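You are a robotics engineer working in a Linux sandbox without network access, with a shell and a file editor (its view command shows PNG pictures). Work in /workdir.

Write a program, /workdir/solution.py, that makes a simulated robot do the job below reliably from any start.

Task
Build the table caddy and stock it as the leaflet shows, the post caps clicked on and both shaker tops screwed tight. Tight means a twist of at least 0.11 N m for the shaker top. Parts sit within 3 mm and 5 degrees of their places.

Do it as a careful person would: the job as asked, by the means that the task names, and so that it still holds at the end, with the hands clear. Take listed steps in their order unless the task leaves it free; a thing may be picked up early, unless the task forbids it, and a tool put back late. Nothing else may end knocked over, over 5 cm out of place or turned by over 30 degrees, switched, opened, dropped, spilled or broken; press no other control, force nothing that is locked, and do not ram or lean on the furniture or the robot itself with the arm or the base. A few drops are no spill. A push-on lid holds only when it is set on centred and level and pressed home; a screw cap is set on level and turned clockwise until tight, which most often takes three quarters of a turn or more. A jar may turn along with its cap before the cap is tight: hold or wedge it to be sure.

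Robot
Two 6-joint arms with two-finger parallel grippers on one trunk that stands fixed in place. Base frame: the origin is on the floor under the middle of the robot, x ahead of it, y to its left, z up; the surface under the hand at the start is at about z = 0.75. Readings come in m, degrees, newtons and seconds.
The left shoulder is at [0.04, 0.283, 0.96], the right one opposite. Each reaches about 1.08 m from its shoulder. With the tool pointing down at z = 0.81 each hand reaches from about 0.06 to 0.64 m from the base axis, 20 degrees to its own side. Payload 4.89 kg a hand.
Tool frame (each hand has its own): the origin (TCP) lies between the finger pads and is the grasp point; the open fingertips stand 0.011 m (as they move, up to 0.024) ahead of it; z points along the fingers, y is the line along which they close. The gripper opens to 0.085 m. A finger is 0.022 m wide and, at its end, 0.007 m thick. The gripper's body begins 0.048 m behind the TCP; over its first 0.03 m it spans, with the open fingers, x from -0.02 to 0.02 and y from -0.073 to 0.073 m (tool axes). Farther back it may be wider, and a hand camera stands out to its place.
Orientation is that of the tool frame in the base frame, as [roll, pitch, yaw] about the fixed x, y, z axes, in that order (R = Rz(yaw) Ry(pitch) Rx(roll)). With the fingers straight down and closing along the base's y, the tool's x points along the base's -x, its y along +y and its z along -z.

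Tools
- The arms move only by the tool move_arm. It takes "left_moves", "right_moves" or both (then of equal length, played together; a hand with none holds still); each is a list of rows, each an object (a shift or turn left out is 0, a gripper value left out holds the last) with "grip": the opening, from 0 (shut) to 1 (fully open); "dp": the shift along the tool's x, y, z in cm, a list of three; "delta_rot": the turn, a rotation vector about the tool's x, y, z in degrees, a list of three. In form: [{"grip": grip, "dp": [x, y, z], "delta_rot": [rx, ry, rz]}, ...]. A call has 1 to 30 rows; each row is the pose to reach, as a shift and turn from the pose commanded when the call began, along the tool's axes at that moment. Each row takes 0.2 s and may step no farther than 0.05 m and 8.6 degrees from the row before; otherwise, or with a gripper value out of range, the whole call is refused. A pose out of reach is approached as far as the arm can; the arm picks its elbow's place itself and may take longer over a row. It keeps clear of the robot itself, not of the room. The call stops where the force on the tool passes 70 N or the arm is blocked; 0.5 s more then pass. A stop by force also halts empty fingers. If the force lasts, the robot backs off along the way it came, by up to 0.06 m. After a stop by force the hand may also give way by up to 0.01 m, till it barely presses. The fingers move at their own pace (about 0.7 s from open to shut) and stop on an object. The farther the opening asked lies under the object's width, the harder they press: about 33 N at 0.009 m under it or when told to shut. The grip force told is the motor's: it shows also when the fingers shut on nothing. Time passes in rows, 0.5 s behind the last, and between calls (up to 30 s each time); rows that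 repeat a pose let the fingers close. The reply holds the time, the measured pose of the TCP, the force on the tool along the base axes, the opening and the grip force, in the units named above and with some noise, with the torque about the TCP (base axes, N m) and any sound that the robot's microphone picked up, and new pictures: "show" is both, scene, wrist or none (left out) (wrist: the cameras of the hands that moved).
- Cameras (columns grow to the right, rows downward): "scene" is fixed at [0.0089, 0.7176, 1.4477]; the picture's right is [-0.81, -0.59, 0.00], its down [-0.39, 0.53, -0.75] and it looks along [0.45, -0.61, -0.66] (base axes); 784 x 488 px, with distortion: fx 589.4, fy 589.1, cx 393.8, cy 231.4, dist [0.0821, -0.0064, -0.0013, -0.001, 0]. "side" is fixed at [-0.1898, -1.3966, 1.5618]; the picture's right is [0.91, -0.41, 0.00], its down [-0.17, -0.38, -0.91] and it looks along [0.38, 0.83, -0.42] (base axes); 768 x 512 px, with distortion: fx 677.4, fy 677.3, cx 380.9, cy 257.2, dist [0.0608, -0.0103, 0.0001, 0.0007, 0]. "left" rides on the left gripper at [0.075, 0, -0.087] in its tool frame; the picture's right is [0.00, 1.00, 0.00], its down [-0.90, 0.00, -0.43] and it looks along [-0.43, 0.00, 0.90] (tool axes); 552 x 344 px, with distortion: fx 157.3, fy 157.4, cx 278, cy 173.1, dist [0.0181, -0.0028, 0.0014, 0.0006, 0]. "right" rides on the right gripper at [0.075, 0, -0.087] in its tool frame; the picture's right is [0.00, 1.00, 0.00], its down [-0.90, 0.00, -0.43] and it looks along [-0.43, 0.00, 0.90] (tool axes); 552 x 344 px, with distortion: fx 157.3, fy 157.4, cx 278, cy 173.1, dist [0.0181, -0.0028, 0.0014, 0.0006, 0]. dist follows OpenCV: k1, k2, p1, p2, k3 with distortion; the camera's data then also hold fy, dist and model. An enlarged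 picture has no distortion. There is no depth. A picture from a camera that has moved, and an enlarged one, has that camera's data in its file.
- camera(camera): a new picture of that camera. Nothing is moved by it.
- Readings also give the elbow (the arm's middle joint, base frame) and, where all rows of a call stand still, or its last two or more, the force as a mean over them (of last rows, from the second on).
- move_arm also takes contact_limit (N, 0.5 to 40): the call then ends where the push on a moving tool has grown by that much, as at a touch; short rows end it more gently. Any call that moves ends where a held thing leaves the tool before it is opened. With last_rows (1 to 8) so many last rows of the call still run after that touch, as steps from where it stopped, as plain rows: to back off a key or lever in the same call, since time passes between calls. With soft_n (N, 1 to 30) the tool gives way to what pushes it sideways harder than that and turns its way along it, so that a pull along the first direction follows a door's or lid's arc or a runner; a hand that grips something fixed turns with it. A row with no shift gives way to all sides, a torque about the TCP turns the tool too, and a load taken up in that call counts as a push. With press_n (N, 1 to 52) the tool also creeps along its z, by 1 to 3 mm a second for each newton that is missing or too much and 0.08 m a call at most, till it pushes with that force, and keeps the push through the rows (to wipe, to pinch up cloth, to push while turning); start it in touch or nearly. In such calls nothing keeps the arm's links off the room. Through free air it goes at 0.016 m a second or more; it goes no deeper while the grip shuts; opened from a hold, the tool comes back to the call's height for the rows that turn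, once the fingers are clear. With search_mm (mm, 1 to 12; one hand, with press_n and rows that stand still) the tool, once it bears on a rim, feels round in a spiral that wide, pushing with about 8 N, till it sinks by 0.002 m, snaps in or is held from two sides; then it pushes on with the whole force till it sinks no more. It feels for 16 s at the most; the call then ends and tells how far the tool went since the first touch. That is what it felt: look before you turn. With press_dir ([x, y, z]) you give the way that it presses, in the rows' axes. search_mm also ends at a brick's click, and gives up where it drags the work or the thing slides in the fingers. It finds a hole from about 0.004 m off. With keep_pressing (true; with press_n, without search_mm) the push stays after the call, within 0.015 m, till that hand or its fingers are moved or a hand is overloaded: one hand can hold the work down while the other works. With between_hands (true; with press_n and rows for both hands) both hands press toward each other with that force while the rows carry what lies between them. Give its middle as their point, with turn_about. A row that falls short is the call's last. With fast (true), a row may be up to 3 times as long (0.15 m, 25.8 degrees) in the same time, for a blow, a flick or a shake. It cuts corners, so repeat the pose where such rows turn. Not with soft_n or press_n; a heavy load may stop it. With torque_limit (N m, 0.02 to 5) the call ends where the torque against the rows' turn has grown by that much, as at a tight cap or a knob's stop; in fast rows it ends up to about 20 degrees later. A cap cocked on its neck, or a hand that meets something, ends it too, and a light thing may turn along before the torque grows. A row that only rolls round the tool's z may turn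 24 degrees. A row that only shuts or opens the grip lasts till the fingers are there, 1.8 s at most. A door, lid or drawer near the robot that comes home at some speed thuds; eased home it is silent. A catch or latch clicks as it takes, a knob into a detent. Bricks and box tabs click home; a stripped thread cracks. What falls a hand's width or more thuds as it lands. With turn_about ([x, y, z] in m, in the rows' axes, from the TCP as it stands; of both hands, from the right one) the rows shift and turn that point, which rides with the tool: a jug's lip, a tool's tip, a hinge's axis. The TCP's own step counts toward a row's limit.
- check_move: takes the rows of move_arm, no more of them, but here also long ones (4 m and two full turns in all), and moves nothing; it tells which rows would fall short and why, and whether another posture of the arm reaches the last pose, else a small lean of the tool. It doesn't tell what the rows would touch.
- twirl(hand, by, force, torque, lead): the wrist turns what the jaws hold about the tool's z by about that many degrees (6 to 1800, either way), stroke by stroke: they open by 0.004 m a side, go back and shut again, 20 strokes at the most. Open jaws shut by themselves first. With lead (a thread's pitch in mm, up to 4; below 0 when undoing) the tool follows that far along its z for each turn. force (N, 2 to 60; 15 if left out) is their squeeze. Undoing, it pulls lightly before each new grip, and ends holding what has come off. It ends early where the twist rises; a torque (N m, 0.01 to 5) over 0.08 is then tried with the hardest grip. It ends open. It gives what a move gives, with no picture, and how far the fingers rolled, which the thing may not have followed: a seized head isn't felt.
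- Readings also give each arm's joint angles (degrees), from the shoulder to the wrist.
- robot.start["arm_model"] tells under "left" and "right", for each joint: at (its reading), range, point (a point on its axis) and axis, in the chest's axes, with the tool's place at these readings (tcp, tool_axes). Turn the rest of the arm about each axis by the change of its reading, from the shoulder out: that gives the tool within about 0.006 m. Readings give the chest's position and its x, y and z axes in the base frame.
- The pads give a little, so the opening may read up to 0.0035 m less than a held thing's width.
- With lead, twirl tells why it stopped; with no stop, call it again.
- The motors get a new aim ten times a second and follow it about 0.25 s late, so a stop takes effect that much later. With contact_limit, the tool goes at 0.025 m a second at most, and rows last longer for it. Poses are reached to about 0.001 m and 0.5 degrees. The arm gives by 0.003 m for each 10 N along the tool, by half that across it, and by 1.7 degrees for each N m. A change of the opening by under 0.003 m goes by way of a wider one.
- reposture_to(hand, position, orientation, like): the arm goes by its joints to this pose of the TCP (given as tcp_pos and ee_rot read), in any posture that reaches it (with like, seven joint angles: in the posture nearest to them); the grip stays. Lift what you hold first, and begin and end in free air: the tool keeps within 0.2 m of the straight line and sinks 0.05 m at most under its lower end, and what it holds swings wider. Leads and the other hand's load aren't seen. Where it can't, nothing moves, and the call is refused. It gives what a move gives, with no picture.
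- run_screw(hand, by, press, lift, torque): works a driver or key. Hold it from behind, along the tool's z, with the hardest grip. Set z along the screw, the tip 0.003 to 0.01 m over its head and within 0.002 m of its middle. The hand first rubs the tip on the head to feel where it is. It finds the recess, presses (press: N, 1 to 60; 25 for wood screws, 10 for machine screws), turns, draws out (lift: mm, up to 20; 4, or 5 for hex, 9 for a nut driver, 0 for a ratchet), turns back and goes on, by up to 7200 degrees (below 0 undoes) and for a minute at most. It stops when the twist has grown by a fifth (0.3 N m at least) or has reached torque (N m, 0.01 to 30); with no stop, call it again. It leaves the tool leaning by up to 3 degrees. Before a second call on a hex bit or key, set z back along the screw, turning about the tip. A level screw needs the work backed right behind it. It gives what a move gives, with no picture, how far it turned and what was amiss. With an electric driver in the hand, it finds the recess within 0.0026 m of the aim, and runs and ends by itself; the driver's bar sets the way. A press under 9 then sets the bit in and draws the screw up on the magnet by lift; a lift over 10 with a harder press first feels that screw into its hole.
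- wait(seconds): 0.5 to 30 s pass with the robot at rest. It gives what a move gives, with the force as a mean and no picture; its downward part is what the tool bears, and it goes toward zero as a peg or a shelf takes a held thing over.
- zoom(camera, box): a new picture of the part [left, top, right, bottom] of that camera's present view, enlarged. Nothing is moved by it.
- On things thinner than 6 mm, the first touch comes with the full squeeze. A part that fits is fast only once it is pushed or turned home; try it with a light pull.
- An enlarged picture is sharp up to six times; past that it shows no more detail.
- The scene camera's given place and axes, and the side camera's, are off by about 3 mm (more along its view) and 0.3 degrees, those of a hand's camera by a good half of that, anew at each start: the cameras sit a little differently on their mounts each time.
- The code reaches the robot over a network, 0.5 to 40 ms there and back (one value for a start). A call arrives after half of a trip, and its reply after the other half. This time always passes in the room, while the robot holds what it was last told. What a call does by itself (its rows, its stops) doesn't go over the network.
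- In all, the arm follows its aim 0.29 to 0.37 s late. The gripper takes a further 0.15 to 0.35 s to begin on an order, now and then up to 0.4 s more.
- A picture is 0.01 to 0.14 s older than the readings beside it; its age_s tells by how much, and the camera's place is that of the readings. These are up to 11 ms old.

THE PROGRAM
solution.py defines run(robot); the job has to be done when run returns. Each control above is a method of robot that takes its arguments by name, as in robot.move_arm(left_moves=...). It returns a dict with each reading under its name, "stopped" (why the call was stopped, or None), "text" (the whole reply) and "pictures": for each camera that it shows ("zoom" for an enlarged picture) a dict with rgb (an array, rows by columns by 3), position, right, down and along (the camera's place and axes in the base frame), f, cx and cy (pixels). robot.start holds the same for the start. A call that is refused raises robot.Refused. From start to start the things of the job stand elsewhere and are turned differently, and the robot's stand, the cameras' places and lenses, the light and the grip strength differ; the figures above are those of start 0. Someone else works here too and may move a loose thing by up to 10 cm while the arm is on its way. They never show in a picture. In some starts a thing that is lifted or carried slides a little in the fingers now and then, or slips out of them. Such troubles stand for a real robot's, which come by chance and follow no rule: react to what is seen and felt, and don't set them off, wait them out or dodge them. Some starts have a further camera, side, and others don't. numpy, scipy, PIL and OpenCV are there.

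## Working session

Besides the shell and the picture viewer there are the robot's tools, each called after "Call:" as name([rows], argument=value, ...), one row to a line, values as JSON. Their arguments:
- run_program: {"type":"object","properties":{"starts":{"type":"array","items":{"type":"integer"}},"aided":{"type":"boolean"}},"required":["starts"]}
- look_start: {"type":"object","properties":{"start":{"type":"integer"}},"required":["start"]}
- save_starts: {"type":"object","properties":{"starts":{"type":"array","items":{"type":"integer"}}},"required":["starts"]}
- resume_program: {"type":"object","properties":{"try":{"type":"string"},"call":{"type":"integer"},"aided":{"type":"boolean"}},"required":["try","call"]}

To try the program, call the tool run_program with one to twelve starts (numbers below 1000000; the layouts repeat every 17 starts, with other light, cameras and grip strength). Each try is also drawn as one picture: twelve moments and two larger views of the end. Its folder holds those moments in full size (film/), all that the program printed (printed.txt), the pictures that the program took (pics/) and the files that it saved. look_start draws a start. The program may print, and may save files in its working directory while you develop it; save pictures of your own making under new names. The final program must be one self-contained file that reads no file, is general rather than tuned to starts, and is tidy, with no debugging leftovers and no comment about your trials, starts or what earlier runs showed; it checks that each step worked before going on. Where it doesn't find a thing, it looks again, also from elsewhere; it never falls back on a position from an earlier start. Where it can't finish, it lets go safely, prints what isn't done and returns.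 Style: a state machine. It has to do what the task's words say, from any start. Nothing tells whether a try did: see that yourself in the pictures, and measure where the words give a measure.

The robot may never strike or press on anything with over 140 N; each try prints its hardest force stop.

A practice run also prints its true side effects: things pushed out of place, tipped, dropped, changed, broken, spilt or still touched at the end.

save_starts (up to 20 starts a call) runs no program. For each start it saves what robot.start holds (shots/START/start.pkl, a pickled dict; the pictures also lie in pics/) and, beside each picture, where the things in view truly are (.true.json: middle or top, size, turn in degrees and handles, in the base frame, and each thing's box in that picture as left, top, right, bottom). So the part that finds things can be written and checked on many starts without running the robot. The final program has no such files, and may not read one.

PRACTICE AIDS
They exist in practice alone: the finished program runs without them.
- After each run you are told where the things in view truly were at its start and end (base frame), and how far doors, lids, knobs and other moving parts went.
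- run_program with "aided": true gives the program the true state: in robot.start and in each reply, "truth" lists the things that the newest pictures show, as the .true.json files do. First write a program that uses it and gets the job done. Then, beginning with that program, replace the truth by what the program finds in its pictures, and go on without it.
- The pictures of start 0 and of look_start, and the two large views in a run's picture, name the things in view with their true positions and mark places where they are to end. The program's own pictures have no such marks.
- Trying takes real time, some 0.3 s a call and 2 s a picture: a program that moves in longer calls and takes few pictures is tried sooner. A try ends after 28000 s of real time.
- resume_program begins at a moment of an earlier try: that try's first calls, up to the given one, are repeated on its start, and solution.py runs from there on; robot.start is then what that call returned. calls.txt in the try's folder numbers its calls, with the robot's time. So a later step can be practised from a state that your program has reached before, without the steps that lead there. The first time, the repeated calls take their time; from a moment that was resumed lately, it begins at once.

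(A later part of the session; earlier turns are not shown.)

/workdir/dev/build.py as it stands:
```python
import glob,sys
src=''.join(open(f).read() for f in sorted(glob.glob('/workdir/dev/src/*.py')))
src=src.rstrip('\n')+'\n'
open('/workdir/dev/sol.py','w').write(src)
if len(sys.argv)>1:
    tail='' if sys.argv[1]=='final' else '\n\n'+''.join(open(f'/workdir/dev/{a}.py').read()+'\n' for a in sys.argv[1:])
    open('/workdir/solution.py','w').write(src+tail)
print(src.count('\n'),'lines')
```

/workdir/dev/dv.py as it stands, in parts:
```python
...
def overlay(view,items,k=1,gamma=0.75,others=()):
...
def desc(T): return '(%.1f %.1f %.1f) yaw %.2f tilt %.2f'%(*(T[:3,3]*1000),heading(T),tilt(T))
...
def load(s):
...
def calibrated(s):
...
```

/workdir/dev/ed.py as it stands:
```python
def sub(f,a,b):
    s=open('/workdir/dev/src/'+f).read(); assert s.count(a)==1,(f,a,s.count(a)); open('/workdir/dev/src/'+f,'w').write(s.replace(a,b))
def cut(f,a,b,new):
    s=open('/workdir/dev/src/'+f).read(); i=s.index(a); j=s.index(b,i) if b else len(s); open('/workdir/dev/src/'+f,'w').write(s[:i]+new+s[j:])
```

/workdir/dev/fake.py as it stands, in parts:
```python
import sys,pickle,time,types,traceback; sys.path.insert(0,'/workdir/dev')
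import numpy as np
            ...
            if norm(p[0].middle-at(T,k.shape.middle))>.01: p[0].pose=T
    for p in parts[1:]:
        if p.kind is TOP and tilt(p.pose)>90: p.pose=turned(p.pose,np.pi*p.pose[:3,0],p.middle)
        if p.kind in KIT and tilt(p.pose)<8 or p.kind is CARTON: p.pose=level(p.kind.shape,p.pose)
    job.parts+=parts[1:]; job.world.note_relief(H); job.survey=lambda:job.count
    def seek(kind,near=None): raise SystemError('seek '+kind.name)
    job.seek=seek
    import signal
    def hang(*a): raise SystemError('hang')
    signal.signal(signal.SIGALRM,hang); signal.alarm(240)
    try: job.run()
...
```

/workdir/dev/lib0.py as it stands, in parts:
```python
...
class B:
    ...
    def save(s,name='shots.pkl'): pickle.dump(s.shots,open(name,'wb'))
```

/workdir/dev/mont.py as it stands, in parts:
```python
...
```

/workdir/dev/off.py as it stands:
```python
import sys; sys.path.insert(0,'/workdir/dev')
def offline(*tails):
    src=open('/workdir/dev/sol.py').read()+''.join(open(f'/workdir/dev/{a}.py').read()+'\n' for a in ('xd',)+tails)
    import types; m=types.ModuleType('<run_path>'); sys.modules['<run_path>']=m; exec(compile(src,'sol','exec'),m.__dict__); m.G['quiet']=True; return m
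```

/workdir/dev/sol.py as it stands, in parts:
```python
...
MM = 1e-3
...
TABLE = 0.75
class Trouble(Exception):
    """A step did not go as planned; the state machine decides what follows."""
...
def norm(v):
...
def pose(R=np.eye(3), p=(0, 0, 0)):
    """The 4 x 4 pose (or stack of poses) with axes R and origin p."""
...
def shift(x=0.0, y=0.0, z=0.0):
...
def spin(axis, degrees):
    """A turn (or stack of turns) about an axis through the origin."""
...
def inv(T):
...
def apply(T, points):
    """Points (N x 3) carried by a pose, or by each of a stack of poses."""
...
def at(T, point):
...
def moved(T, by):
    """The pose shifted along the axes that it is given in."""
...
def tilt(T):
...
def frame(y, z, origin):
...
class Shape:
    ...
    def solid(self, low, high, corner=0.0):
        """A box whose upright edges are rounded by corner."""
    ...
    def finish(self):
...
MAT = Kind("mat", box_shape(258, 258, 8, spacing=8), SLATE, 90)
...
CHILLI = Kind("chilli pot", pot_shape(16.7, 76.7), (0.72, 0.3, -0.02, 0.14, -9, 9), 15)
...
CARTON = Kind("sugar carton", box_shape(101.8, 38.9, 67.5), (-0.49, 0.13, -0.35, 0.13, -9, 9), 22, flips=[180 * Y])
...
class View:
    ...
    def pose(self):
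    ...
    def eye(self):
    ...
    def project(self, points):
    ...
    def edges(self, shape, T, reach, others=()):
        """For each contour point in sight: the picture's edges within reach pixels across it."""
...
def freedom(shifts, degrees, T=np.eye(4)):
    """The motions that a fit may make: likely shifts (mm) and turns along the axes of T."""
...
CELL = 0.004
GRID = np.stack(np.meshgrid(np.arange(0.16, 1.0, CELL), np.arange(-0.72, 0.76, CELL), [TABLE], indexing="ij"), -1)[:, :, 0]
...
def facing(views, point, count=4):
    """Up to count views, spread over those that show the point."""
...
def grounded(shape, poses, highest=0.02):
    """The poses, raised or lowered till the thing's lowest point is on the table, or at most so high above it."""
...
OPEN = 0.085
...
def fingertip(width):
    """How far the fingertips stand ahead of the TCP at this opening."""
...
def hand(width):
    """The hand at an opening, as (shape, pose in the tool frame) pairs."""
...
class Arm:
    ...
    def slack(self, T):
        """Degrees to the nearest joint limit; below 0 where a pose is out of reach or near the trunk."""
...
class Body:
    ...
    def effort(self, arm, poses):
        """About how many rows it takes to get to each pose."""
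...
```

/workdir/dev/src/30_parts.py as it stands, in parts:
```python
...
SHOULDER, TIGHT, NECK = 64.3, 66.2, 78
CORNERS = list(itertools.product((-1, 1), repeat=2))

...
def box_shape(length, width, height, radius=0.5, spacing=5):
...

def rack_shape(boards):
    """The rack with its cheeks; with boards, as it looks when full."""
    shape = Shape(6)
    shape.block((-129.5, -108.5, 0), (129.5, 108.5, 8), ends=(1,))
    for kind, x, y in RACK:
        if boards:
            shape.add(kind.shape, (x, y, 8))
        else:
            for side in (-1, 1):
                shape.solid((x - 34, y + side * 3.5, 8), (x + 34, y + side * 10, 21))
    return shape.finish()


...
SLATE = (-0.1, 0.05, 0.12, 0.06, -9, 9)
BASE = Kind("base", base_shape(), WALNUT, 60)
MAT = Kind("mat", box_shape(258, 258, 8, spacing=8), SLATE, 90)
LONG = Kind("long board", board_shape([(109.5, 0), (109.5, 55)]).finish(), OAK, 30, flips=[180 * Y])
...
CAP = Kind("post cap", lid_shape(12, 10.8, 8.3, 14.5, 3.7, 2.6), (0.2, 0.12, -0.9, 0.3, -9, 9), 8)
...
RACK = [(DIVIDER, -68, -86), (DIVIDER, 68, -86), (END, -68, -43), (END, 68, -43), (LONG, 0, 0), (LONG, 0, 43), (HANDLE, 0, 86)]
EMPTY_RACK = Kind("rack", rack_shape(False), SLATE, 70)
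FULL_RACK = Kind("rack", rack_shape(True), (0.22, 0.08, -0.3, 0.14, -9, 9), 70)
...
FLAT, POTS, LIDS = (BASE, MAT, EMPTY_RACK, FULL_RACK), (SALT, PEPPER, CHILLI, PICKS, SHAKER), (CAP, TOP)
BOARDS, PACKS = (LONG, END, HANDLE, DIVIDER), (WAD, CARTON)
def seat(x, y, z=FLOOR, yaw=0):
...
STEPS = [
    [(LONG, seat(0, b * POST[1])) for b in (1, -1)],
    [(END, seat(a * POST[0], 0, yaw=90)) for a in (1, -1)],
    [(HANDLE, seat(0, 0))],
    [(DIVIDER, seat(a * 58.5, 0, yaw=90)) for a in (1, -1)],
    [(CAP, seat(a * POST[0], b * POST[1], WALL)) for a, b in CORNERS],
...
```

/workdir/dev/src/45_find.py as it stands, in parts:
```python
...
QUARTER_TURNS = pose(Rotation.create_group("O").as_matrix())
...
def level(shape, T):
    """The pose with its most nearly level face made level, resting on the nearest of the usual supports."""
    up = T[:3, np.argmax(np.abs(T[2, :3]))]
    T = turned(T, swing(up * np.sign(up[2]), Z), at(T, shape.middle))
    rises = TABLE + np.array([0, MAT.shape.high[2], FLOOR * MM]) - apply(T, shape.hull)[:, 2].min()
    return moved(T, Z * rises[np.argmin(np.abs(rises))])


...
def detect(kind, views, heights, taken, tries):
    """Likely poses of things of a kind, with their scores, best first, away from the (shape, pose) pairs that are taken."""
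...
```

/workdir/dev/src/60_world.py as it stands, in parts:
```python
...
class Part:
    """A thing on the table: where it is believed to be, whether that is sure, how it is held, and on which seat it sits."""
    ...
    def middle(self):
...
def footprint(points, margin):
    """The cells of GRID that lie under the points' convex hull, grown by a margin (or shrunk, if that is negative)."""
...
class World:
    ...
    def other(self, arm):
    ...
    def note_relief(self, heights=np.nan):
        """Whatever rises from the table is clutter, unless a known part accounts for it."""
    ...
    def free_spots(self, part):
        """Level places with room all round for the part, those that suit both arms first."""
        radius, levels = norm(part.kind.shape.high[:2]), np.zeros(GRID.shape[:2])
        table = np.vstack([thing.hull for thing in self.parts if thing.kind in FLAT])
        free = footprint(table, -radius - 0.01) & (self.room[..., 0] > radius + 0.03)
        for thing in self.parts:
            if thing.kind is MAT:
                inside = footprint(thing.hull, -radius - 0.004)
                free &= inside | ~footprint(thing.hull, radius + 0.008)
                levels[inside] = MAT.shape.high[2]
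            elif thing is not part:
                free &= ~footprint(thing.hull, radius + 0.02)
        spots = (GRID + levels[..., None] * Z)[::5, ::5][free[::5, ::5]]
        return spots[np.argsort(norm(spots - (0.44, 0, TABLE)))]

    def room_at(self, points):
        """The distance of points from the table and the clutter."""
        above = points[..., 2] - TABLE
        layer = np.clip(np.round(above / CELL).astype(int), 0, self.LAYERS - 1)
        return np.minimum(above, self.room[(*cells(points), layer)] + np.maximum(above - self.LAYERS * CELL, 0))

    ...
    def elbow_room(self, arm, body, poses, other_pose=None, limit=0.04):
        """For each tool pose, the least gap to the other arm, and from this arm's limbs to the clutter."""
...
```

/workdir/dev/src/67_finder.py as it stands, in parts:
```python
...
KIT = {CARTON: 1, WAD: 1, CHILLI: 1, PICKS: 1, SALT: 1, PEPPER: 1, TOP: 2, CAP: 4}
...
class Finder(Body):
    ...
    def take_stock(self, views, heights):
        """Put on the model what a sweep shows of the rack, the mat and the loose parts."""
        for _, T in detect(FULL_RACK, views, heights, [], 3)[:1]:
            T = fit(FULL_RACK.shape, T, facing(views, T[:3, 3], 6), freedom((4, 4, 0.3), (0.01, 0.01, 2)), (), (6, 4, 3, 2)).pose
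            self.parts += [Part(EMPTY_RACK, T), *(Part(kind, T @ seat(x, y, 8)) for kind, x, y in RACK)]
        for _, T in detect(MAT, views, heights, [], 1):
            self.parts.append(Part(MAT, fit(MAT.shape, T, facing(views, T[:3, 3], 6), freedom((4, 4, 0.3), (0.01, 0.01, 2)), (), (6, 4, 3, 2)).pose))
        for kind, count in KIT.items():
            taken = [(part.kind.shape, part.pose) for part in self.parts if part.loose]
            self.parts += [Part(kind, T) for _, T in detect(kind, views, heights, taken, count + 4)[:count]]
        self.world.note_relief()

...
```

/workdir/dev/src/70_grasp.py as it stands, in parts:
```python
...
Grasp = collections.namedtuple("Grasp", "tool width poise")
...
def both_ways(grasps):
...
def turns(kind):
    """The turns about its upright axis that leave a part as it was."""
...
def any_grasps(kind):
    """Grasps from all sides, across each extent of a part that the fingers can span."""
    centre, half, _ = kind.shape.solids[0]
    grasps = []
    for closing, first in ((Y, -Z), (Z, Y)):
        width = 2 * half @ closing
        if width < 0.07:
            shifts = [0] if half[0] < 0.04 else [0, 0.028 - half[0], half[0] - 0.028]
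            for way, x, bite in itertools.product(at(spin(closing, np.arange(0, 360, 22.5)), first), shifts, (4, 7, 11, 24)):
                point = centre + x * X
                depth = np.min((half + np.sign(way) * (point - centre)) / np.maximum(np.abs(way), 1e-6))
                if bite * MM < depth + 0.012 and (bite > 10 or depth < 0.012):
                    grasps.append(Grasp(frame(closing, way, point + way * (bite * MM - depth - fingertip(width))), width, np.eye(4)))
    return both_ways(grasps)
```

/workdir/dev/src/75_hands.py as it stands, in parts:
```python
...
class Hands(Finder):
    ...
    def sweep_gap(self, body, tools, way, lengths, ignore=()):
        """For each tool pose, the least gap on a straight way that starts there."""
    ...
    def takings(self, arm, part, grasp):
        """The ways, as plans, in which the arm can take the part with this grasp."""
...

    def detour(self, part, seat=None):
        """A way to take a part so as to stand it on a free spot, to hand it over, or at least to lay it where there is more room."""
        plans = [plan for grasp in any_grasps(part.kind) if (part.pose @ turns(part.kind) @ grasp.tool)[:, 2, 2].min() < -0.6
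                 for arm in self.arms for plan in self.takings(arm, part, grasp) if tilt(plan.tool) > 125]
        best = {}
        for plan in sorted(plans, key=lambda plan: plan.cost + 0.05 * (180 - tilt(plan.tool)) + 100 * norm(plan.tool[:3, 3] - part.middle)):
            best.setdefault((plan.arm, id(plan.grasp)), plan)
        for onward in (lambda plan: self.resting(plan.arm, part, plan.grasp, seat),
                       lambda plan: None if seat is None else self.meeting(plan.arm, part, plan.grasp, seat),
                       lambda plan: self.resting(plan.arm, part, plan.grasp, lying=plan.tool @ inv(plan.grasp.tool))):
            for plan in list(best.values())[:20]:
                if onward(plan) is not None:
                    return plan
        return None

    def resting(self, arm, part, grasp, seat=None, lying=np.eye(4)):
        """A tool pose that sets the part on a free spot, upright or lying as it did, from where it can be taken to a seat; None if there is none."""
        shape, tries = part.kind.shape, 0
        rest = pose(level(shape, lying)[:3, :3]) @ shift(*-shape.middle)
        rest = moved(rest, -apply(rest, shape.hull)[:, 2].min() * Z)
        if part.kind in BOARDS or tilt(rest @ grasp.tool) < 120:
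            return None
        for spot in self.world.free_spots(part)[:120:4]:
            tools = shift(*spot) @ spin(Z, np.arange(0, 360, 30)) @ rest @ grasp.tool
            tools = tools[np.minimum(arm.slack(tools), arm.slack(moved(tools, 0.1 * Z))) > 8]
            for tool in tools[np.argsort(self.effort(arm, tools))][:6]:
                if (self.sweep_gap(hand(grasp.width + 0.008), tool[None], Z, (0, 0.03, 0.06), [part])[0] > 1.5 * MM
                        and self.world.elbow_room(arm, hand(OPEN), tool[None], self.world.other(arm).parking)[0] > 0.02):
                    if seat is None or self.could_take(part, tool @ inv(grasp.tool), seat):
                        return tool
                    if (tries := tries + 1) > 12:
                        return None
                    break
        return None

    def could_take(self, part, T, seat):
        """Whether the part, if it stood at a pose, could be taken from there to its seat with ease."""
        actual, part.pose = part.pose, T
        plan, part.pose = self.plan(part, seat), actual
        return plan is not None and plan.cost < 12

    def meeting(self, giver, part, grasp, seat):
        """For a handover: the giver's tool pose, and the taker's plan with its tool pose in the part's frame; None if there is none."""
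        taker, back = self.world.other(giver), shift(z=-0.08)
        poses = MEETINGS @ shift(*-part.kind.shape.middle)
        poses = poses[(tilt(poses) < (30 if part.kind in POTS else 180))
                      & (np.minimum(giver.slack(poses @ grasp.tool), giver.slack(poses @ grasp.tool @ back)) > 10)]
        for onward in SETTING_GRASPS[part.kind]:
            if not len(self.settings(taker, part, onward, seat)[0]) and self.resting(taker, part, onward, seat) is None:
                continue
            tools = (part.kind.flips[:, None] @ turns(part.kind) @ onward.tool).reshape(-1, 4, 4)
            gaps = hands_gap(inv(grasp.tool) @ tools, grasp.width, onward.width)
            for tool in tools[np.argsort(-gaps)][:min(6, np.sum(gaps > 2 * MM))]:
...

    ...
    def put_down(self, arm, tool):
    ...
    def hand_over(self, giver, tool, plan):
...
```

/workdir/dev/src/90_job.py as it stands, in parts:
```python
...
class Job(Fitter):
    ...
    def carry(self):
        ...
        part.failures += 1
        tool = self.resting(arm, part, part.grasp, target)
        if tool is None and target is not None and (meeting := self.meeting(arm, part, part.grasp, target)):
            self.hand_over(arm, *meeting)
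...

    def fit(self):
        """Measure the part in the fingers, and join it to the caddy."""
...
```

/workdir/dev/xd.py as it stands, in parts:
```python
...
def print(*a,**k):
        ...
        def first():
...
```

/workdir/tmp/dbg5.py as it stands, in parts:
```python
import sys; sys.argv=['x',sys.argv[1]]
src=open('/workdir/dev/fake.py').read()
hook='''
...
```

```bash
cd /workdir; python3 dev/build.py; cat > tmp/t9.py <<'E'
import sys; sys.path.insert(0,'/workdir/dev')
from dv import *
out=[]
for s in (27,22,31,33):
    r=calibrated(s); V=[v for v in r[0] if v.tag=='survey']
    P,H=pickle.load(open(f'/workdir/tmp/world{s%17}.pkl','rb'))
    T=[T for n,T in P if n=='MAT'][0]; f=fit(MAT.shape,T,facing(V,T[:3,3],6),freedom((4,4,.3),(.01,.01,2)),(),(6,4,3,2))
    print(s,desc(T),desc(f.pose),f.support,f.count)
    caps=[T for n,T in P if n=='CAP']; print([desc(c) for c in caps])
    c={27:(.364,-.31,.76),22:(.675,-.152,.76),31:(.75,-.106,.76),33:(.455,-.003,.76)}[s]
    for v in facing(V,np.array(c),3):
        im=overlay(v,[(MAT.shape,f.pose)],4); u=(v.project(np.array(c))*4).astype(int); im=cv2.copyMakeBorder(im,200,200,200,200,0); out.append(im[u[1]+40:u[1]+360,u[0]+40:u[0]+360])
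from PIL import Image
Image.fromarray(np.vstack([np.hstack(out[k:k+6]) for k in (0,6)])).resize((1440,480)).save('/workdir/tmp/a.png')
E
(timeout 500 python3 dev/fake.py "[13,9,16]" v > tmp/fa.txt 2>&1 & python3 tmp/t9.py; timeout 400 python3 dev/fake.py "[10,5]" v > tmp/fb.txt 2>&1 ; wait); grep -E "^[0-9]|Trouble|Not done|Error" tmp/fa.txt tmp/fb.txt | cut -c1-330
```

```text
2126 lines
27 (481.0 -310.3 749.9) yaw -0.08 tilt 0.00 (481.4 -310.5 750.7) yaw 0.06 tilt 0.00 0.5374680524883655 573
['(562.5 -243.2 758.8) yaw 33.60 tilt 0.96', '(456.0 -361.5 758.3) yaw 41.31 tilt 5.62', '(431.0 -429.2 760.0) yaw 38.88 tilt 6.92', '(364.1 -310.4 750.1) yaw 48.59 tilt 1.03']
22 (519.9 -209.9 749.9) yaw 179.88 tilt 0.00 (519.7 -209.8 750.6) yaw -179.94 tilt 0.00 0.6935376583085583 430
['(470.6 -173.6 759.2) yaw 45.49 tilt 4.85', '(479.4 -32.7 753.1) yaw 39.87 tilt 9.21', '(384.3 -147.4 754.6) yaw 162.17 tilt 3.77', '(675.5 -152.0 763.0) yaw 89.81 tilt 95.24']
31 (569.0 -160.0 749.9) yaw -179.87 tilt 0.00 (569.8 -159.8 751.5) yaw 179.87 tilt 0.00 0.6652163482527943 575
['(505.9 97.1 751.8) yaw 48.71 tilt 1.08', '(586.7 -167.1 759.0) yaw 48.12 tilt 0.34', '(457.3 81.8 753.3) yaw -47.48 tilt 6.44', '(749.7 -105.9 765.5) yaw 2.02 tilt 112.77']
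33 (405.9 -159.5 749.9) yaw 178.05 tilt 0.00 (407.0 -159.9 751.0) yaw 177.72 tilt 0.00 0.7513648919662845 595
['(574.2 8.4 751.3) yaw -78.26 tilt 0.40', '(455.4 -3.7 758.4) yaw -6.98 tilt 2.33', '(280.4 15.4 752.7) yaw 60.67 tilt 1.40', '(384.7 -30.0 760.2) yaw 48.40 tilt 1.70']
tmp/fa.txt:    def hang(*a): raise SystemError('hang')
tmp/fa.txt:SystemError: hang
tmp/fa.txt:13 long:l3 long:l5 end:l3 end:l3 hand:l3 divi:l4 divi:l3 post:r3 post:r4 post:r3 post:l3 chil:r2 salt:l4 pepp:r4 toot:r4 chil:l4 shak:r4 arc120 shak:r4 arc120 suga:r2 napk:r5 | 796s sim, 160 zooms, 242 cpu
tmp/fa.txt:    def hang(*a): raise SystemError('hang')
tmp/fa.txt:SystemError: hang
tmp/fa.txt:9 long:l3 long:l4 end:l3 end:l3 hand:l3 divi:l3 divi:l3 post:r3 post:r5 post:r5 post:l3 salt:r4 chil:r4 pepp:r4 toot:r4 shak:r4 arc120 shak:l4 arc120 suga:r2 napk:r5 | 773s sim, 154 zooms, 241 cpu
tmp/fb.txt:Trouble: the hand cannot get at the post cap.
tmp/fb.txt:Trouble: the hand cannot get at the post cap.
tmp/fb.txt:Trouble: the hand cannot get at the post cap.
tmp/fb.txt:Not done: a post cap is not fitted; a salt pot is not fitted; a chilli pot is not fitted; a pepper pot is not fitted; a toothpick pot is not fitted; a shaker top is not fitted; a shaker top is not fitted; a sugar carton is not fitted; a napkin wad is not fitted.
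tmp/fb.txt:10 long:l3 long:l4 end:l3 end:l3 hand:l3 divi:l3 divi:l3 post:r3 post:r3 post:r3 pepp:r1 | 528s sim, 104 zooms, 34 cpu
tmp/fb.txt:Trouble: the post cap has been tried too often.
tmp/fb.txt:Not done: a post cap is not fitted; a salt pot is not fitted; a chilli pot is not fitted; a pepper pot is not fitted; a toothpick pot is not fitted; a shaker top is not fitted; a shaker top is not fitted; a sugar carton is not fitted; a napkin wad is not fitted.
tmp/fb.txt:5 long:l3 long:l4 end:l3 end:l3 hand:l3 divi:l3 divi:l3 post:l2 post:r3 post:r3 post:r3 post:r2 post:r2 post:r2 post:r2 post:r2 post:r2 | 611s sim, 126 zooms, 205 cpu
```

View /workdir/tmp/a.png

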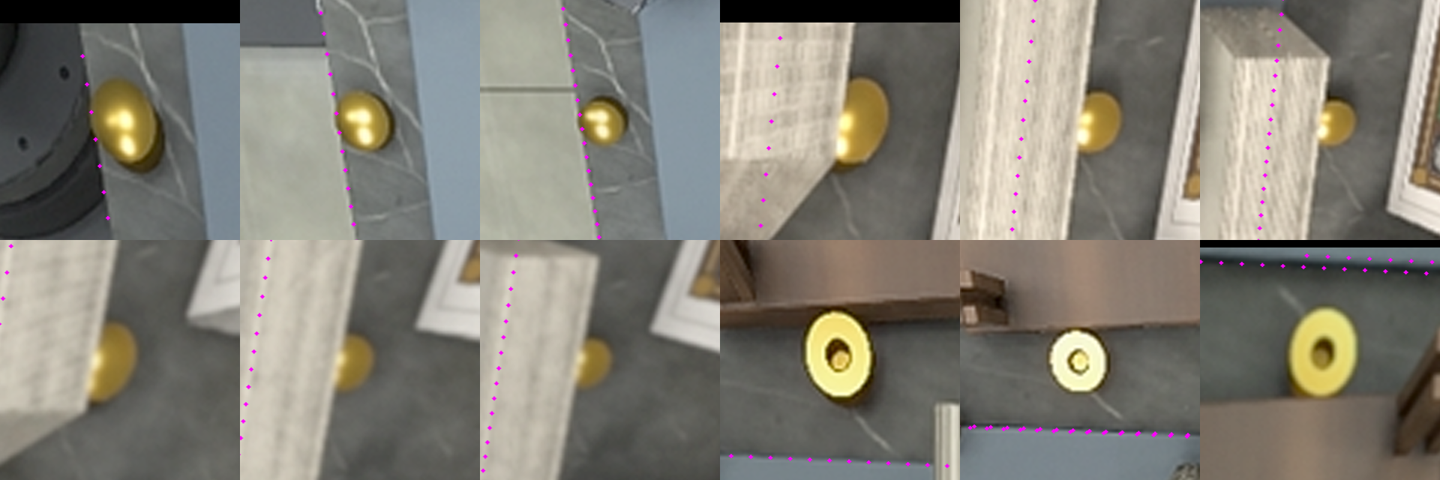

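```bash
cd /workdir; python3 - <<'E'
import sys; sys.path.insert(0,'dev')
from ed import *
f='75_hands.py'
cut(f,'    def detour(self','    def could_take(','''    def detour(self, part, seat=None):
        """A way to take a part so as to set it down more upright, to hand it over, or at least to lay it where there is more room."""
        plans = [plan for grasp in any_grasps(part.kind) if (part.pose @ turns(part.kind) @ grasp.tool)[:, 2, 2].min() < -0.6
                 for arm in self.arms for plan in self.takings(arm, part, grasp) if tilt(plan.tool) > 125]
        best = {}
        for plan in sorted(plans, key=lambda plan: plan.cost + 0.05 * (180 - tilt(plan.tool)) + 100 * norm(plan.tool[:3, 3] - part.middle)):
            best.setdefault((plan.arm, id(plan.grasp)), plan)
        for way in self.ways_on(part, seat):
            usable = (plan for plan in best.values() if way(plan.arm, plan.grasp) is not None)
            if plan := next(usable, None):
                return plan
        return None

    def ways_on(self, part, seat):
        """What may be done, best first, with a part that cannot go straight to its seat: each a function of the arm and its grasp."""
        def resting(onward, degrees):
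            return lambda arm, grasp: self.resting(arm, part, grasp, onward, degrees)

        now = tilt(level(part.kind.shape, part.pose)).round()
        handover = [lambda arm, grasp: self.meeting(arm, part, grasp, seat)] * (seat is not None and part.kind not in LIDS)
        return [resting(seat, 0), *[resting(None, 90)] * int(now == 180), *handover, resting(None, now)]

    def resting(self, arm, part, grasp, seat=None, degrees=0):
        """A tool pose that sets the part, tilted by so many degrees, on a free spot from where it can be taken to a seat; or None."""
        shape, tries = part.kind.shape, 0
        rests = QUARTER_TURNS[np.abs(tilt(QUARTER_TURNS) - degrees) < 1] @ shift(*-shape.middle)
        rest = rests[np.argmax(tilt(rests @ grasp.tool))]
        rest = moved(rest, -apply(rest, shape.hull)[:, 2].min() * Z)
        drop = max(2.5 * MM - apply(rest @ grasp.tool, hand(grasp.width + 0.008)[0][0].hull)[:, 2].min(), 0)
        if part.kind in BOARDS or tilt(rest @ grasp.tool) < 120 or drop > 5 * MM:
            return None
        for spot in self.world.free_spots(part)[:120:4]:
            tools = shift(*spot + drop * Z) @ spin(Z, np.arange(0, 360, 30)) @ rest @ grasp.tool
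            tools = tools[np.minimum(arm.slack(tools), arm.slack(moved(tools, 0.1 * Z))) > 8]
            if len(tools):
                tools = tools[(self.sweep_gap(hand(grasp.width + 0.008), tools, Z, (0, 0.03, 0.06), [part]) > 1.5 * MM)
                              & (self.world.elbow_room(arm, hand(OPEN), tools, self.world.other(arm).parking) > 0.02)]
            for tool in tools[np.argsort(self.effort(arm, tools))][:2] if len(tools) else []:
                if seat is None or self.could_take(part, tool @ inv(grasp.tool), seat):
                    return tool
                if (tries := tries + 1) > 16:
                    return None
        return None

''')
f='90_job.py'
cut(f,'        tool = self.resting(arm, part, part.grasp, target)\n','    def fit(self','''        for way in self.ways_on(part, target):
            found = way(arm, part.grasp)
            if isinstance(found, tuple):
                self.hand_over(arm, *found)
                return self.carry
            if found is not None:
                self.put_down(arm, found)
                return self.choose
        raise Trouble(f"the {part.kind.name} cannot be brought to its place")

''')
f='30_parts.py'
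sub(f,'''def rack_shape(''','''def mat_shape():
    """The mat.  Fingertips may brush it, so its solid is lower than its edges."""
    shape = box_shape(258, 258, MAT_TOP / MM, spacing=8)
    shape.solids.clear()
    shape.solid((-129, -129, 0), (129, 129, 5))
    return shape.finish()


def rack_shape(''')
sub(f,'box_shape(258, 258, 8, spacing=8), SLATE','mat_shape(), SLATE')
sub(f,'CORNERS = list(','MAT_TOP = 8 * MM\nCORNERS = list(')
sub('60_world.py','MAT.shape.high[2]','MAT_TOP')
sub('45_find.py','MAT.shape.high[2]','MAT_TOP')
cut('67_finder.py','        for _, T in detect(FULL_RACK','        for kind, count in KIT','''        for kind, tries in ((FULL_RACK, 3), (MAT, 1)):
            for _, T in detect(kind, views, heights, [], tries)[:1]:
                T = fit(kind.shape, T, facing(views, T[:3, 3], 6), freedom((4, 4, 0.3), (0.01, 0.01, 2)), (), (6, 4, 3, 2)).pose
                self.parts += [Part(MAT, T)] if kind is MAT else [Part(EMPTY_RACK, T), *(Part(board, T @ seat(x, y, 8)) for board, x, y in RACK)]
''')
s=open('dev/fake.py').read()
s=s.replace("    job.parts+=parts[1:];","""    for p in parts[1:]:
        if p.kind is CAP and L in(5,14) and tilt(p.pose)>60: p.pose=shift(*p.middle[:2],.75)
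        if p.kind is CAP and L==16 and norm(p.middle[:2]-(.455,-.003))<.01: p.pose=shift(.455,-.0045,.7645)@spin(X,180)
    if 'SKIP' in os.environ:
        for st in STEPS[:int(os.environ['SKIP'])]:
            for k,se in st:
                p=[p for p in parts if p.kind is k and p.seat is None][0]; p.seat=se; p.pose=job.base.pose@se; p.sure=True
                job.passed=int(os.environ['SKIP'])
    job.parts+=parts[1:];""").replace("import sys,","import os,sys,")
open('dev/fake.py','w').write(s)
E
python3 dev/build.py; (SKIP=4 timeout 500 python3 dev/fake.py "[16,10]" v > tmp/fa.txt 2>&1 & SKIP=6 timeout 400 python3 -m cProfile -o tmp/prof dev/fake.py "[9]" v > tmp/fb.txt 2>&1 ; wait); grep -E "^[0-9]|Trouble|Not done|Error" tmp/fa.txt tmp/fb.txt | cut -c1-330; tail -30 tmp/fb.txt | cut -c1-200
```

```text
2144 lines
tmp/fa.txt:Trouble: the post cap has been tried too often.
tmp/fa.txt:Not done: a post cap is not fitted; a salt pot is not fitted; a chilli pot is not fitted; a pepper pot is not fitted; a toothpick pot is not fitted; a shaker top is not fitted; a shaker top is not fitted; a sugar carton is not fitted; a napkin wad is not fitted.
tmp/fa.txt:16 chil:r1 post:r3 post:r3 post:r3 chil:r2 chil:r1 chil:r1 chil:r1 chil:r1 chil:r1 | 273s sim, 59 zooms, 59 cpu
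tmp/fa.txt:Trouble: the shaker top has been tried too often.
tmp/fa.txt:Not done: a shaker top is not fitted; a sugar carton is not fitted; a napkin wad is not fitted.
tmp/fa.txt:10 post:r3 post:r3 post:r3 post:r4 salt:r4 chil:r4 pepp:r4 toot:r4 shak:r2 shak:r4 arc120 shak:l1 shak:l1 shak:l1 shak:l1 shak:l1 shak:l1 | 481s sim, 96 zooms, 94 cpu
tmp/fb.txt:    def seek(kind,near=None): raise SystemError('seek '+kind.name)
tmp/fb.txt:SystemError: seek chilli pot
tmp/fb.txt:9  | 12s sim, 8 zooms, 2 cpu
Traceback (most recent call last):
  File "dev/fake.py", line 65, in <module>
    try: job.run()
         ~~~~~~~^^
  File "sol", line 1932, in run
  File "sol", line 2234, in g
  File "sol", line 1971, in count
  File "dev/fake.py", line 60, in seek
    def seek(kind,near=None): raise SystemError('seek '+kind.name)
                              ^^^^^^^^^^^^^^^^^^^^^^^^^^^^^^^^^^^^
SystemError: seek chilli pot
== 0 count 0s real 1 cpu 2 
9  | 12s sim, 8 zooms, 2 cpu
```

```bash
cd /workdir; sed -i "s/job.survey=lambda:job.count/job.survey=lambda:job.choose if 'SKIP' in os.environ else job.count/" dev/fake.py; cat > tmp/dbg6.py <<'E'
import sys,os; os.environ['SKIP']='4'; CASES=sys.argv[1]; sys.argv=['x','[0]']
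src=open('/workdir/dev/fake.py').read()
src=src[:src.index('    import signal')]+'''
    for kn,rot,xy in eval(CASES):
        k=getattr(m,kn); step=[i for i,st in enumerate(STEPS) if any(kk is k for kk,_ in st)][0]
        p=[p for p in job.parts if p.kind is k][-1]; old=p.pose; olds=p.seat; p.seat=None
        seat_=job.base.pose@(olds if olds is not None else [s for kk,s in STEPS[step] if kk is k][0])
        T=spin(Z,25)@spin(X,rot)@shift(*-k.shape.middle); p.pose=grounded(k.shape,moved(T,(*xy,.75)),0)
        for it in range(4):
            t=time.time(); pl=job.plan(p,seat_)
            if pl: print(kn,rot,'direct %.1f'%pl.cost); break
            pl=job.detour(p,seat_)
            if not pl: print(kn,rot,'NO DETOUR %.1fs'%(time.time()-t)); break
            for i,w in enumerate(job.ways_on(p,seat_)):
                f=w(pl.arm,pl.grasp)
                if f is not None: break
            if isinstance(f,tuple): print(kn,rot,'handover %.1fs'%(time.time()-t),pl.arm.name); break
            p.pose=level(k.shape,f@inv(pl.grasp.tool)); print(kn,rot,'way',i,'%.1fs'%(time.time()-t),'tool tilt %.0f -> %.0f'%(tilt(pl.tool),tilt(f)),desc(p.pose),flush=True)
        p.pose=old; p.seat=olds
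'''
exec(src)
E
(timeout 280 python3 tmp/dbg6.py "[(k,r,(.34,-.12)) for k in ('CAP','TOP') for r in (180,90)]" > tmp/fa.txt 2>&1 & timeout 280 python3 tmp/dbg6.py "[(k,90,(.38,-.25)) for k in ('SALT','CARTON','WAD','DIVIDER','LONG','HANDLE')]" > tmp/fb.txt 2>&1; wait); cat tmp/fa.txt tmp/fb.txt
```

```text
CAP 180 way 2 3.5s tool tilt 180 -> 180 (420.0 -140.0 772.3) yaw -120.0 tilt 180.0
CAP 180 way 1 8.2s tool tilt 135 -> 135 (416.4 -146.3 769.9) yaw -156.5 tilt 90.0
CAP 180 way 1 16.8s tool tilt 180 -> 180 (416.4 -146.3 770.0) yaw 90.0 tilt 90.0
CAP 180 way 1 11.2s tool tilt 180 -> 180 (416.4 -146.3 770.0) yaw 90.0 tilt 90.0
CAP 90 way 1 7.6s tool tilt 180 -> 180 (413.7 -136.4 770.0) yaw -120.0 tilt 90.0
CAP 90 way 1 10.1s tool tilt 180 -> 135 (412.8 -140.0 770.0) yaw 90.0 tilt 90.0
CAP 90 way 1 9.9s tool tilt 180 -> 135 (412.8 -140.0 770.0) yaw 90.0 tilt 90.0
CAP 90 way 1 9.7s tool tilt 180 -> 135 (412.8 -140.0 770.0) yaw 90.0 tilt 90.0
TOP 180 way 2 2.6s tool tilt 180 -> 180 (320.0 -60.0 774.3) yaw 150.0 tilt 180.0
TOP 180 way 1 3.8s tool tilt 135 -> 135 (460.0 -168.2 775.4) yaw 90.0 tilt 90.0
TOP 180 way 1 12.2s tool tilt 157 -> 157 (328.1 -60.0 775.4) yaw -180.0 tilt 90.0
TOP 180 way 1 10.0s tool tilt 180 -> 180 (327.1 -64.1 775.4) yaw 0.0 tilt 90.0
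TOP 90 way 1 8.7s tool tilt 180 -> 180 (324.1 -52.9 775.5) yaw 150.0 tilt 90.0
TOP 90 way 1 10.5s tool tilt 180 -> 180 (324.1 -52.9 775.5) yaw 150.0 tilt 90.0
TOP 90 way 1 12.1s tool tilt 180 -> 180 (324.1 -52.9 775.5) yaw 150.0 tilt 90.0
TOP 90 way 1 10.9s tool tilt 180 -> 180 (324.1 -52.9 775.5) yaw 150.0 tilt 90.0
SALT 90 way 0 8.8s tool tilt 135 -> 135 (360.0 40.0 749.8) yaw 60.0 tilt 0.0
SALT 90 direct 4.1
CARTON 90 handover 10.7s right
WAD 90 NO DETOUR 0.6s
DIVIDER 90 NO DETOUR 5.5s
LONG 90 NO DETOUR 6.8s
HANDLE 90 NO DETOUR 4.6s
```

```bash
cd /workdir; cat > tmp/dbg7.py <<'E'
import sys,os; os.environ['SKIP']='4'; CASES=sys.argv[1]; sys.argv=['x','[0]']
src=open('/workdir/dev/fake.py').read()
src=src[:src.index('    import signal')]+'''
    for kn,rot,xy in eval(CASES):
        k=getattr(m,kn); step=[i for i,st in enumerate(STEPS) if any(kk is k for kk,_ in st)][0]
        p=[p for p in job.parts if p.kind is k][-1]; old=p.pose; olds=p.seat; p.seat=None
        seat_=job.base.pose@(olds if olds is not None else [s for kk,s in STEPS[step] if kk is k][0])
        T=spin(Z,25)@spin(X,rot)@shift(*-k.shape.middle); p.pose=grounded(k.shape,moved(T,(*xy,.75)),0)
        print(kn,desc(p.pose))
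        for g in any_grasps(k):
            if (p.pose@turns(k)@g.tool)[:,2,2].min()<-.6:
                for a in job.arms[1:]:
                    pl=[q for q in job.takings(a,p,g) if tilt(q.tool)>125]
                    r=None
                    if pl: r=(job.resting(a,p,g,None,0) is not None, job.resting(a,p,g,seat_,0) is not None, k not in LIDS and job.meeting(a,p,g,seat_) is not None)
                    print('  ',desc(g.tool),'w%.0f'%(g.width*1e3),len(pl),r,flush=True)
        p.pose=old; p.seat=olds
'''
exec(src)
E
(timeout 280 python3 tmp/dbg7.py "[('CAP',90,(.416,-.146))]" > tmp/fa.txt 2>&1 & timeout 280 python3 tmp/dbg7.py "[(k,90,(.42,.45)) for k in ('DIVIDER',)]" > tmp/fb.txt 2>&1; wait); grep -v " 0 None" tmp/fa.txt | head -40; head -50 tmp/fb.txt
```

```text
CAP (412.9 -139.4 762.0) yaw 25.0 tilt 90.0
   (19.7 0.0 25.1) yaw 180.0 tilt 135.0 w24 1 (True, True, False)
   (19.7 0.0 25.1) yaw 0.0 tilt 135.0 w24 1 (True, True, False)
   (24.2 0.0 15.4) yaw 180.0 tilt 112.5 w24 1 (False, False, False)
   (24.2 0.0 15.4) yaw 0.0 tilt 112.5 w24 1 (False, False, False)
   (25.2 0.0 5.4) yaw 180.0 tilt 90.0 w24 1 (False, False, False)
   (25.2 0.0 5.4) yaw 28.9 tilt 90.0 w24 1 (False, False, False)
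   (-25.2 0.0 5.4) yaw 0.0 tilt 90.0 w24 1 (False, False, False)
   (-25.2 0.0 5.4) yaw 151.1 tilt 90.0 w24 1 (False, False, False)
   (-24.2 0.0 15.4) yaw 180.0 tilt 112.5 w24 1 (False, False, False)
   (-24.2 0.0 15.4) yaw 0.0 tilt 112.5 w24 1 (False, False, False)
   (-19.7 0.0 25.1) yaw 180.0 tilt 135.0 w24 1 (True, True, False)
   (-19.7 0.0 25.1) yaw 0.0 tilt 135.0 w24 1 (True, True, False)
   (0.0 -25.5 5.4) yaw 0.0 tilt 90.0 w11 1 (False, False, False)
   (21.5 -21.5 5.4) yaw 45.0 tilt 90.0 w11 1 (False, False, False)
   (25.5 -0.0 5.4) yaw 90.0 tilt 90.0 w11 1 (False, False, False)
   (21.5 21.5 5.4) yaw 135.0 tilt 90.0 w11 1 (False, False, False)
   (0.0 25.5 5.4) yaw 180.0 tilt 90.0 w11 1 (False, False, False)
   (-21.5 21.5 5.4) yaw -135.0 tilt 90.0 w11 1 (False, False, False)
   (-25.5 0.0 5.4) yaw -90.0 tilt 90.0 w11 1 (False, False, False)
   (-21.5 -21.5 5.4) yaw -45.0 tilt 90.0 w11 1 (False, False, False)
DIVIDER (408.4 474.9 752.4) yaw 25.0 tilt 90.0
   (0.0 -18.7 27.5) yaw 180.0 tilt 90.0 w55 0 None
   (0.0 -18.7 27.5) yaw 0.0 tilt 90.0 w55 0 None
   (0.0 -15.7 27.5) yaw 180.0 tilt 90.0 w55 0 None
   (0.0 -15.7 27.5) yaw 0.0 tilt 90.0 w55 0 None
   (0.0 -11.7 27.5) yaw 180.0 tilt 90.0 w55 0 None
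   (0.0 -11.7 27.5) yaw 0.0 tilt 90.0 w55 0 None
   (-23.5 -18.7 27.5) yaw 180.0 tilt 90.0 w55 0 None
   (-23.5 -18.7 27.5) yaw 0.0 tilt 90.0 w55 0 None
   (-23.5 -15.7 27.5) yaw 180.0 tilt 90.0 w55 0 None
   (-23.5 -15.7 27.5) yaw 0.0 tilt 90.0 w55 0 None
   (-23.5 -11.7 27.5) yaw 180.0 tilt 90.0 w55 0 None
   (-23.5 -11.7 27.5) yaw 0.0 tilt 90.0 w55 0 None
   (23.5 -18.7 27.5) yaw 180.0 tilt 90.0 w55 0 None
   (23.5 -18.7 27.5) yaw 0.0 tilt 90.0 w55 0 None
   (23.5 -15.7 27.5) yaw 180.0 tilt 90.0 w55 0 None
   (23.5 -15.7 27.5) yaw 0.0 tilt 90.0 w55 0 None
   (23.5 -11.7 27.5) yaw 180.0 tilt 90.0 w55 0 None
   (23.5 -11.7 27.5) yaw 0.0 tilt 90.0 w55 0 None
   (7.2 -17.5 27.5) yaw -157.5 tilt 90.0 w55 0 None
   (7.2 -17.5 27.5) yaw 22.5 tilt 90.0 w55 0 None
   (6.1 -14.7 27.5) yaw -157.5 tilt 90.0 w55 0 None
   (6.1 -14.7 27.5) yaw 22.5 tilt 90.0 w55 0 None
   (4.6 -11.0 27.5) yaw -157.5 tilt 90.0 w55 0 None
   (4.6 -11.0 27.5) yaw 22.5 tilt 90.0 w55 0 None
   (-16.3 -17.5 27.5) yaw -157.5 tilt 90.0 w55 0 None
   (-16.3 -17.5 27.5) yaw 22.5 tilt 90.0 w55 0 None
   (-17.4 -14.7 27.5) yaw -157.5 tilt 90.0 w55 0 None
   (-17.4 -14.7 27.5) yaw 22.5 tilt 90.0 w55 0 None
   (-18.9 -11.0 27.5) yaw -157.5 tilt 90.0 w55 0 None
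   (-18.9 -11.0 27.5) yaw 22.5 tilt 90.0 w55 0 None
   (30.7 -17.5 27.5) yaw -157.5 tilt 90.0 w55 0 None
   (30.7 -17.5 27.5) yaw 22.5 tilt 90.0 w55 0 None
   (29.6 -14.7 27.5) yaw -157.5 tilt 90.0 w55 0 None
   (29.6 -14.7 27.5) yaw 22.5 tilt 90.0 w55 0 None
   (28.1 -11.0 27.5) yaw -157.5 tilt 90.0 w55 0 None
   (28.1 -11.0 27.5) yaw 22.5 tilt 90.0 w55 0 None
   (14.0 -14.0 27.5) yaw -135.0 tilt 90.0 w55 0 None
   (14.0 -14.0 27.5) yaw 45.0 tilt 90.0 w55 0 None
   (11.8 -11.8 27.5) yaw -135.0 tilt 90.0 w55 0 None
   (11.8 -11.8 27.5) yaw 45.0 tilt 90.0 w55 0 None
   (9.0 -9.0 27.5) yaw -135.0 tilt 90.0 w55 0 None
   (9.0 -9.0 27.5) yaw 45.0 tilt 90.0 w55 0 None
   (-9.5 -14.0 27.5) yaw -135.0 tilt 90.0 w55 0 None
   (-9.5 -14.0 27.5) yaw 45.0 tilt 90.0 w55 0 None
   (-11.7 -11.8 27.5) yaw -135.0 tilt 90.0 w55 0 None
   (-11.7 -11.8 27.5) yaw 45.0 tilt 90.0 w55 0 None
   (-14.5 -9.0 27.5) yaw -135.0 tilt 90.0 w55 0 None
   (-14.5 -9.0 27.5) yaw 45.0 tilt 90.0 w55 0 None
   (37.5 -14.0 27.5) yaw -135.0 tilt 90.0 w55 0 None
```

```bash
cd /workdir; python3 - <<'E'
import sys; sys.path.insert(0,'dev')
from ed import *
f='75_hands.py'
cut(f,'    def could_take(','    def meeting(','''    def could_take(self, part, T, seat):
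        """Whether the part, if it were at a pose, could be taken with ease to its seat, or stood up if it lies."""
        actual, part.pose = part.pose, T
        if tilt(T) > 45:
            able = any(self.takings(arm, part, grasp) for grasp in any_grasps(part.kind) if tilt(grasp.tool) > 120 for arm in self.arms)
        else:
            able = (plan := self.plan(part, seat)) is not None and plan.cost < 12
        part.pose = actual
        return able

''')
sub(f,'*[resting(None, 90)] * int(now == 180)','*[resting(seat, 90)] * int(now == 180)')
sub(f,'drop > 5 * MM','drop > 7 * MM')
cut('70_grasp.py','    for closing, first in','    return both_ways(grasps)','''    for closing, first in [(Y, -Z)] + [(Z, Y)] * (kind in (*BOARDS, CARTON)):
        width, shifts = 2 * half @ closing, [0] if half[0] < 0.04 else [0, 0.028 - half[0], half[0] - 0.028]
        for way, x in itertools.product(at(spin(closing, np.arange(0, 360, 22.5)), first), shifts):
            point = centre + x * X
            depth = np.min((half + np.sign(way) * (point - centre)) / np.maximum(np.abs(way), 1e-6))
            for bite in depth + np.array([1.3, 4]) * MM if kind in LIDS or depth < 0.008 else (0.011, 0.024):
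                grasps.append(Grasp(frame(closing, way, point + way * (bite - depth - fingertip(width))), width, np.eye(4)))
''')
sub('60_world.py','''"""Level places with room all round for the part, those that suit both arms first."""''','''"""Level places for the part, first those that have room all round and suit both arms."""''')
cut('60_world.py','        free = footprint(table','    def room_at(','''        free, vacant = footprint(table, -radius - 0.01), self.room[..., 0] > 0.01
        for thing in self.parts:
            if thing.kind is MAT:
                inside = footprint(thing.hull, -radius - 0.004)
                free &= inside | ~footprint(thing.hull, radius + 0.008)
                levels[inside] = MAT_TOP
            elif thing is not part:
                vacant &= ~footprint(thing.hull, 0)
        room = (ndimage.distance_transform_edt(vacant) * CELL - radius)[::5, ::5]
        usable = free[::5, ::5] & (room > 0.02)
        spots = (GRID + levels[..., None] * Z)[::5, ::5][usable]
        return spots[np.argsort(norm(spots - (0.46, 0, TABLE)) - 4 * np.minimum(room[usable], 0.07))]

''')
s=open('tmp/dbg6.py').read()
s=s.replace("p.pose=grounded(k.shape,moved(T,(*xy,.75)),0)","p.pose=moved(grounded(k.shape,moved(T,(*xy,.75)),0),.008*Z)")
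s=s.replace("    for kn,rot,xy","    job.parts.remove([p for p in job.parts if p.kind is CHILLI][0]); job.world.heights[:]=0; job.world.note_relief()\n    for kn,rot,xy")
open('tmp/dbg6.py','w').write(s)
E
python3 dev/build.py; (timeout 280 python3 tmp/dbg6.py "[(k,r,(.46,-.23)) for k in ('CAP','TOP') for r in (180,90)]" > tmp/fa.txt 2>&1 & timeout 280 python3 tmp/dbg6.py "[(k,90,(.46,-.25)) for k in ('SALT','CARTON','DIVIDER','END','LONG','HANDLE')]" > tmp/fb.txt 2>&1; wait); cat tmp/fa.txt tmp/fb.txt
```

```text
2148 lines
CAP 180 way 1 5.5s tool tilt 135 -> 135 (433.7 -196.4 770.0) yaw 8.7 tilt 90.0
CAP 180 way 0 4.8s tool tilt 135 -> 135 (380.0 -180.0 767.9) yaw -60.0 tilt 0.0
CAP 180 direct 2.8
CAP 90 direct 4.8
TOP 180 way 1 3.1s tool tilt 135 -> 135 (412.9 -195.9 775.4) yaw 173.0 tilt 90.0
TOP 180 way 0 4.2s tool tilt 135 -> 135 (420.0 -200.0 767.9) yaw 150.0 tilt 0.0
TOP 180 direct 2.8
TOP 90 way 0 5.7s tool tilt 135 -> 135 (420.0 -200.0 767.9) yaw -30.0 tilt 0.0
TOP 90 direct 2.8
SALT 90 way 0 3.6s tool tilt 135 -> 135 (400.0 -200.0 757.8) yaw -60.0 tilt 0.0
SALT 90 direct 4.0
CARTON 90 handover 8.6s right
DIVIDER 90 handover 5.8s right
END 90 handover 8.1s right
LONG 90 handover 4.6s right
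HANDLE 90 handover 4.3s right
```

```bash
cd /workdir; (SKIP=4 timeout 500 python3 dev/fake.py "[16,5]" v > tmp/fa.txt 2>&1 & SKIP=6 timeout 500 python3 dev/fake.py "[9,13]" v > tmp/fb.txt 2>&1 ; wait); grep -E "^[0-9]|Trouble|Not done|Error" tmp/fa.txt tmp/fb.txt | cut -c1-330
```

```text
tmp/fa.txt:Trouble: the post cap has been tried too often.
tmp/fa.txt:Not done: a post cap is not fitted; a salt pot is not fitted; a chilli pot is not fitted; a pepper pot is not fitted; a toothpick pot is not fitted; a shaker top is not fitted; a shaker top is not fitted; a sugar carton is not fitted; a napkin wad is not fitted.
tmp/fa.txt:16 chil:r2 post:r3 post:r3 post:r3 chil:r1 | 144s sim, 27 zooms, 144 cpu
tmp/fa.txt:5 post:r3 post:r3 post:r3 post:r4 salt:r4 chil:r4 pepp:r4 toot:r4 shak:r4 arc120 shak:r5 arc120 suga:r5 napk:r5 | 476s sim, 98 zooms, 23 cpu
tmp/fb.txt:    def hang(*a): raise SystemError('hang')
tmp/fb.txt:SystemError: hang
tmp/fb.txt:9 shak:r4 arc120 shak:l4 arc120 suga:r2 napk:r5 | 150s sim, 33 zooms, 241 cpu
tmp/fb.txt:13 shak:r4 arc120 shak:r3 arc120 suga:r2 suga:l0 napk:r5 | 203s sim, 46 zooms, 15 cpu
```

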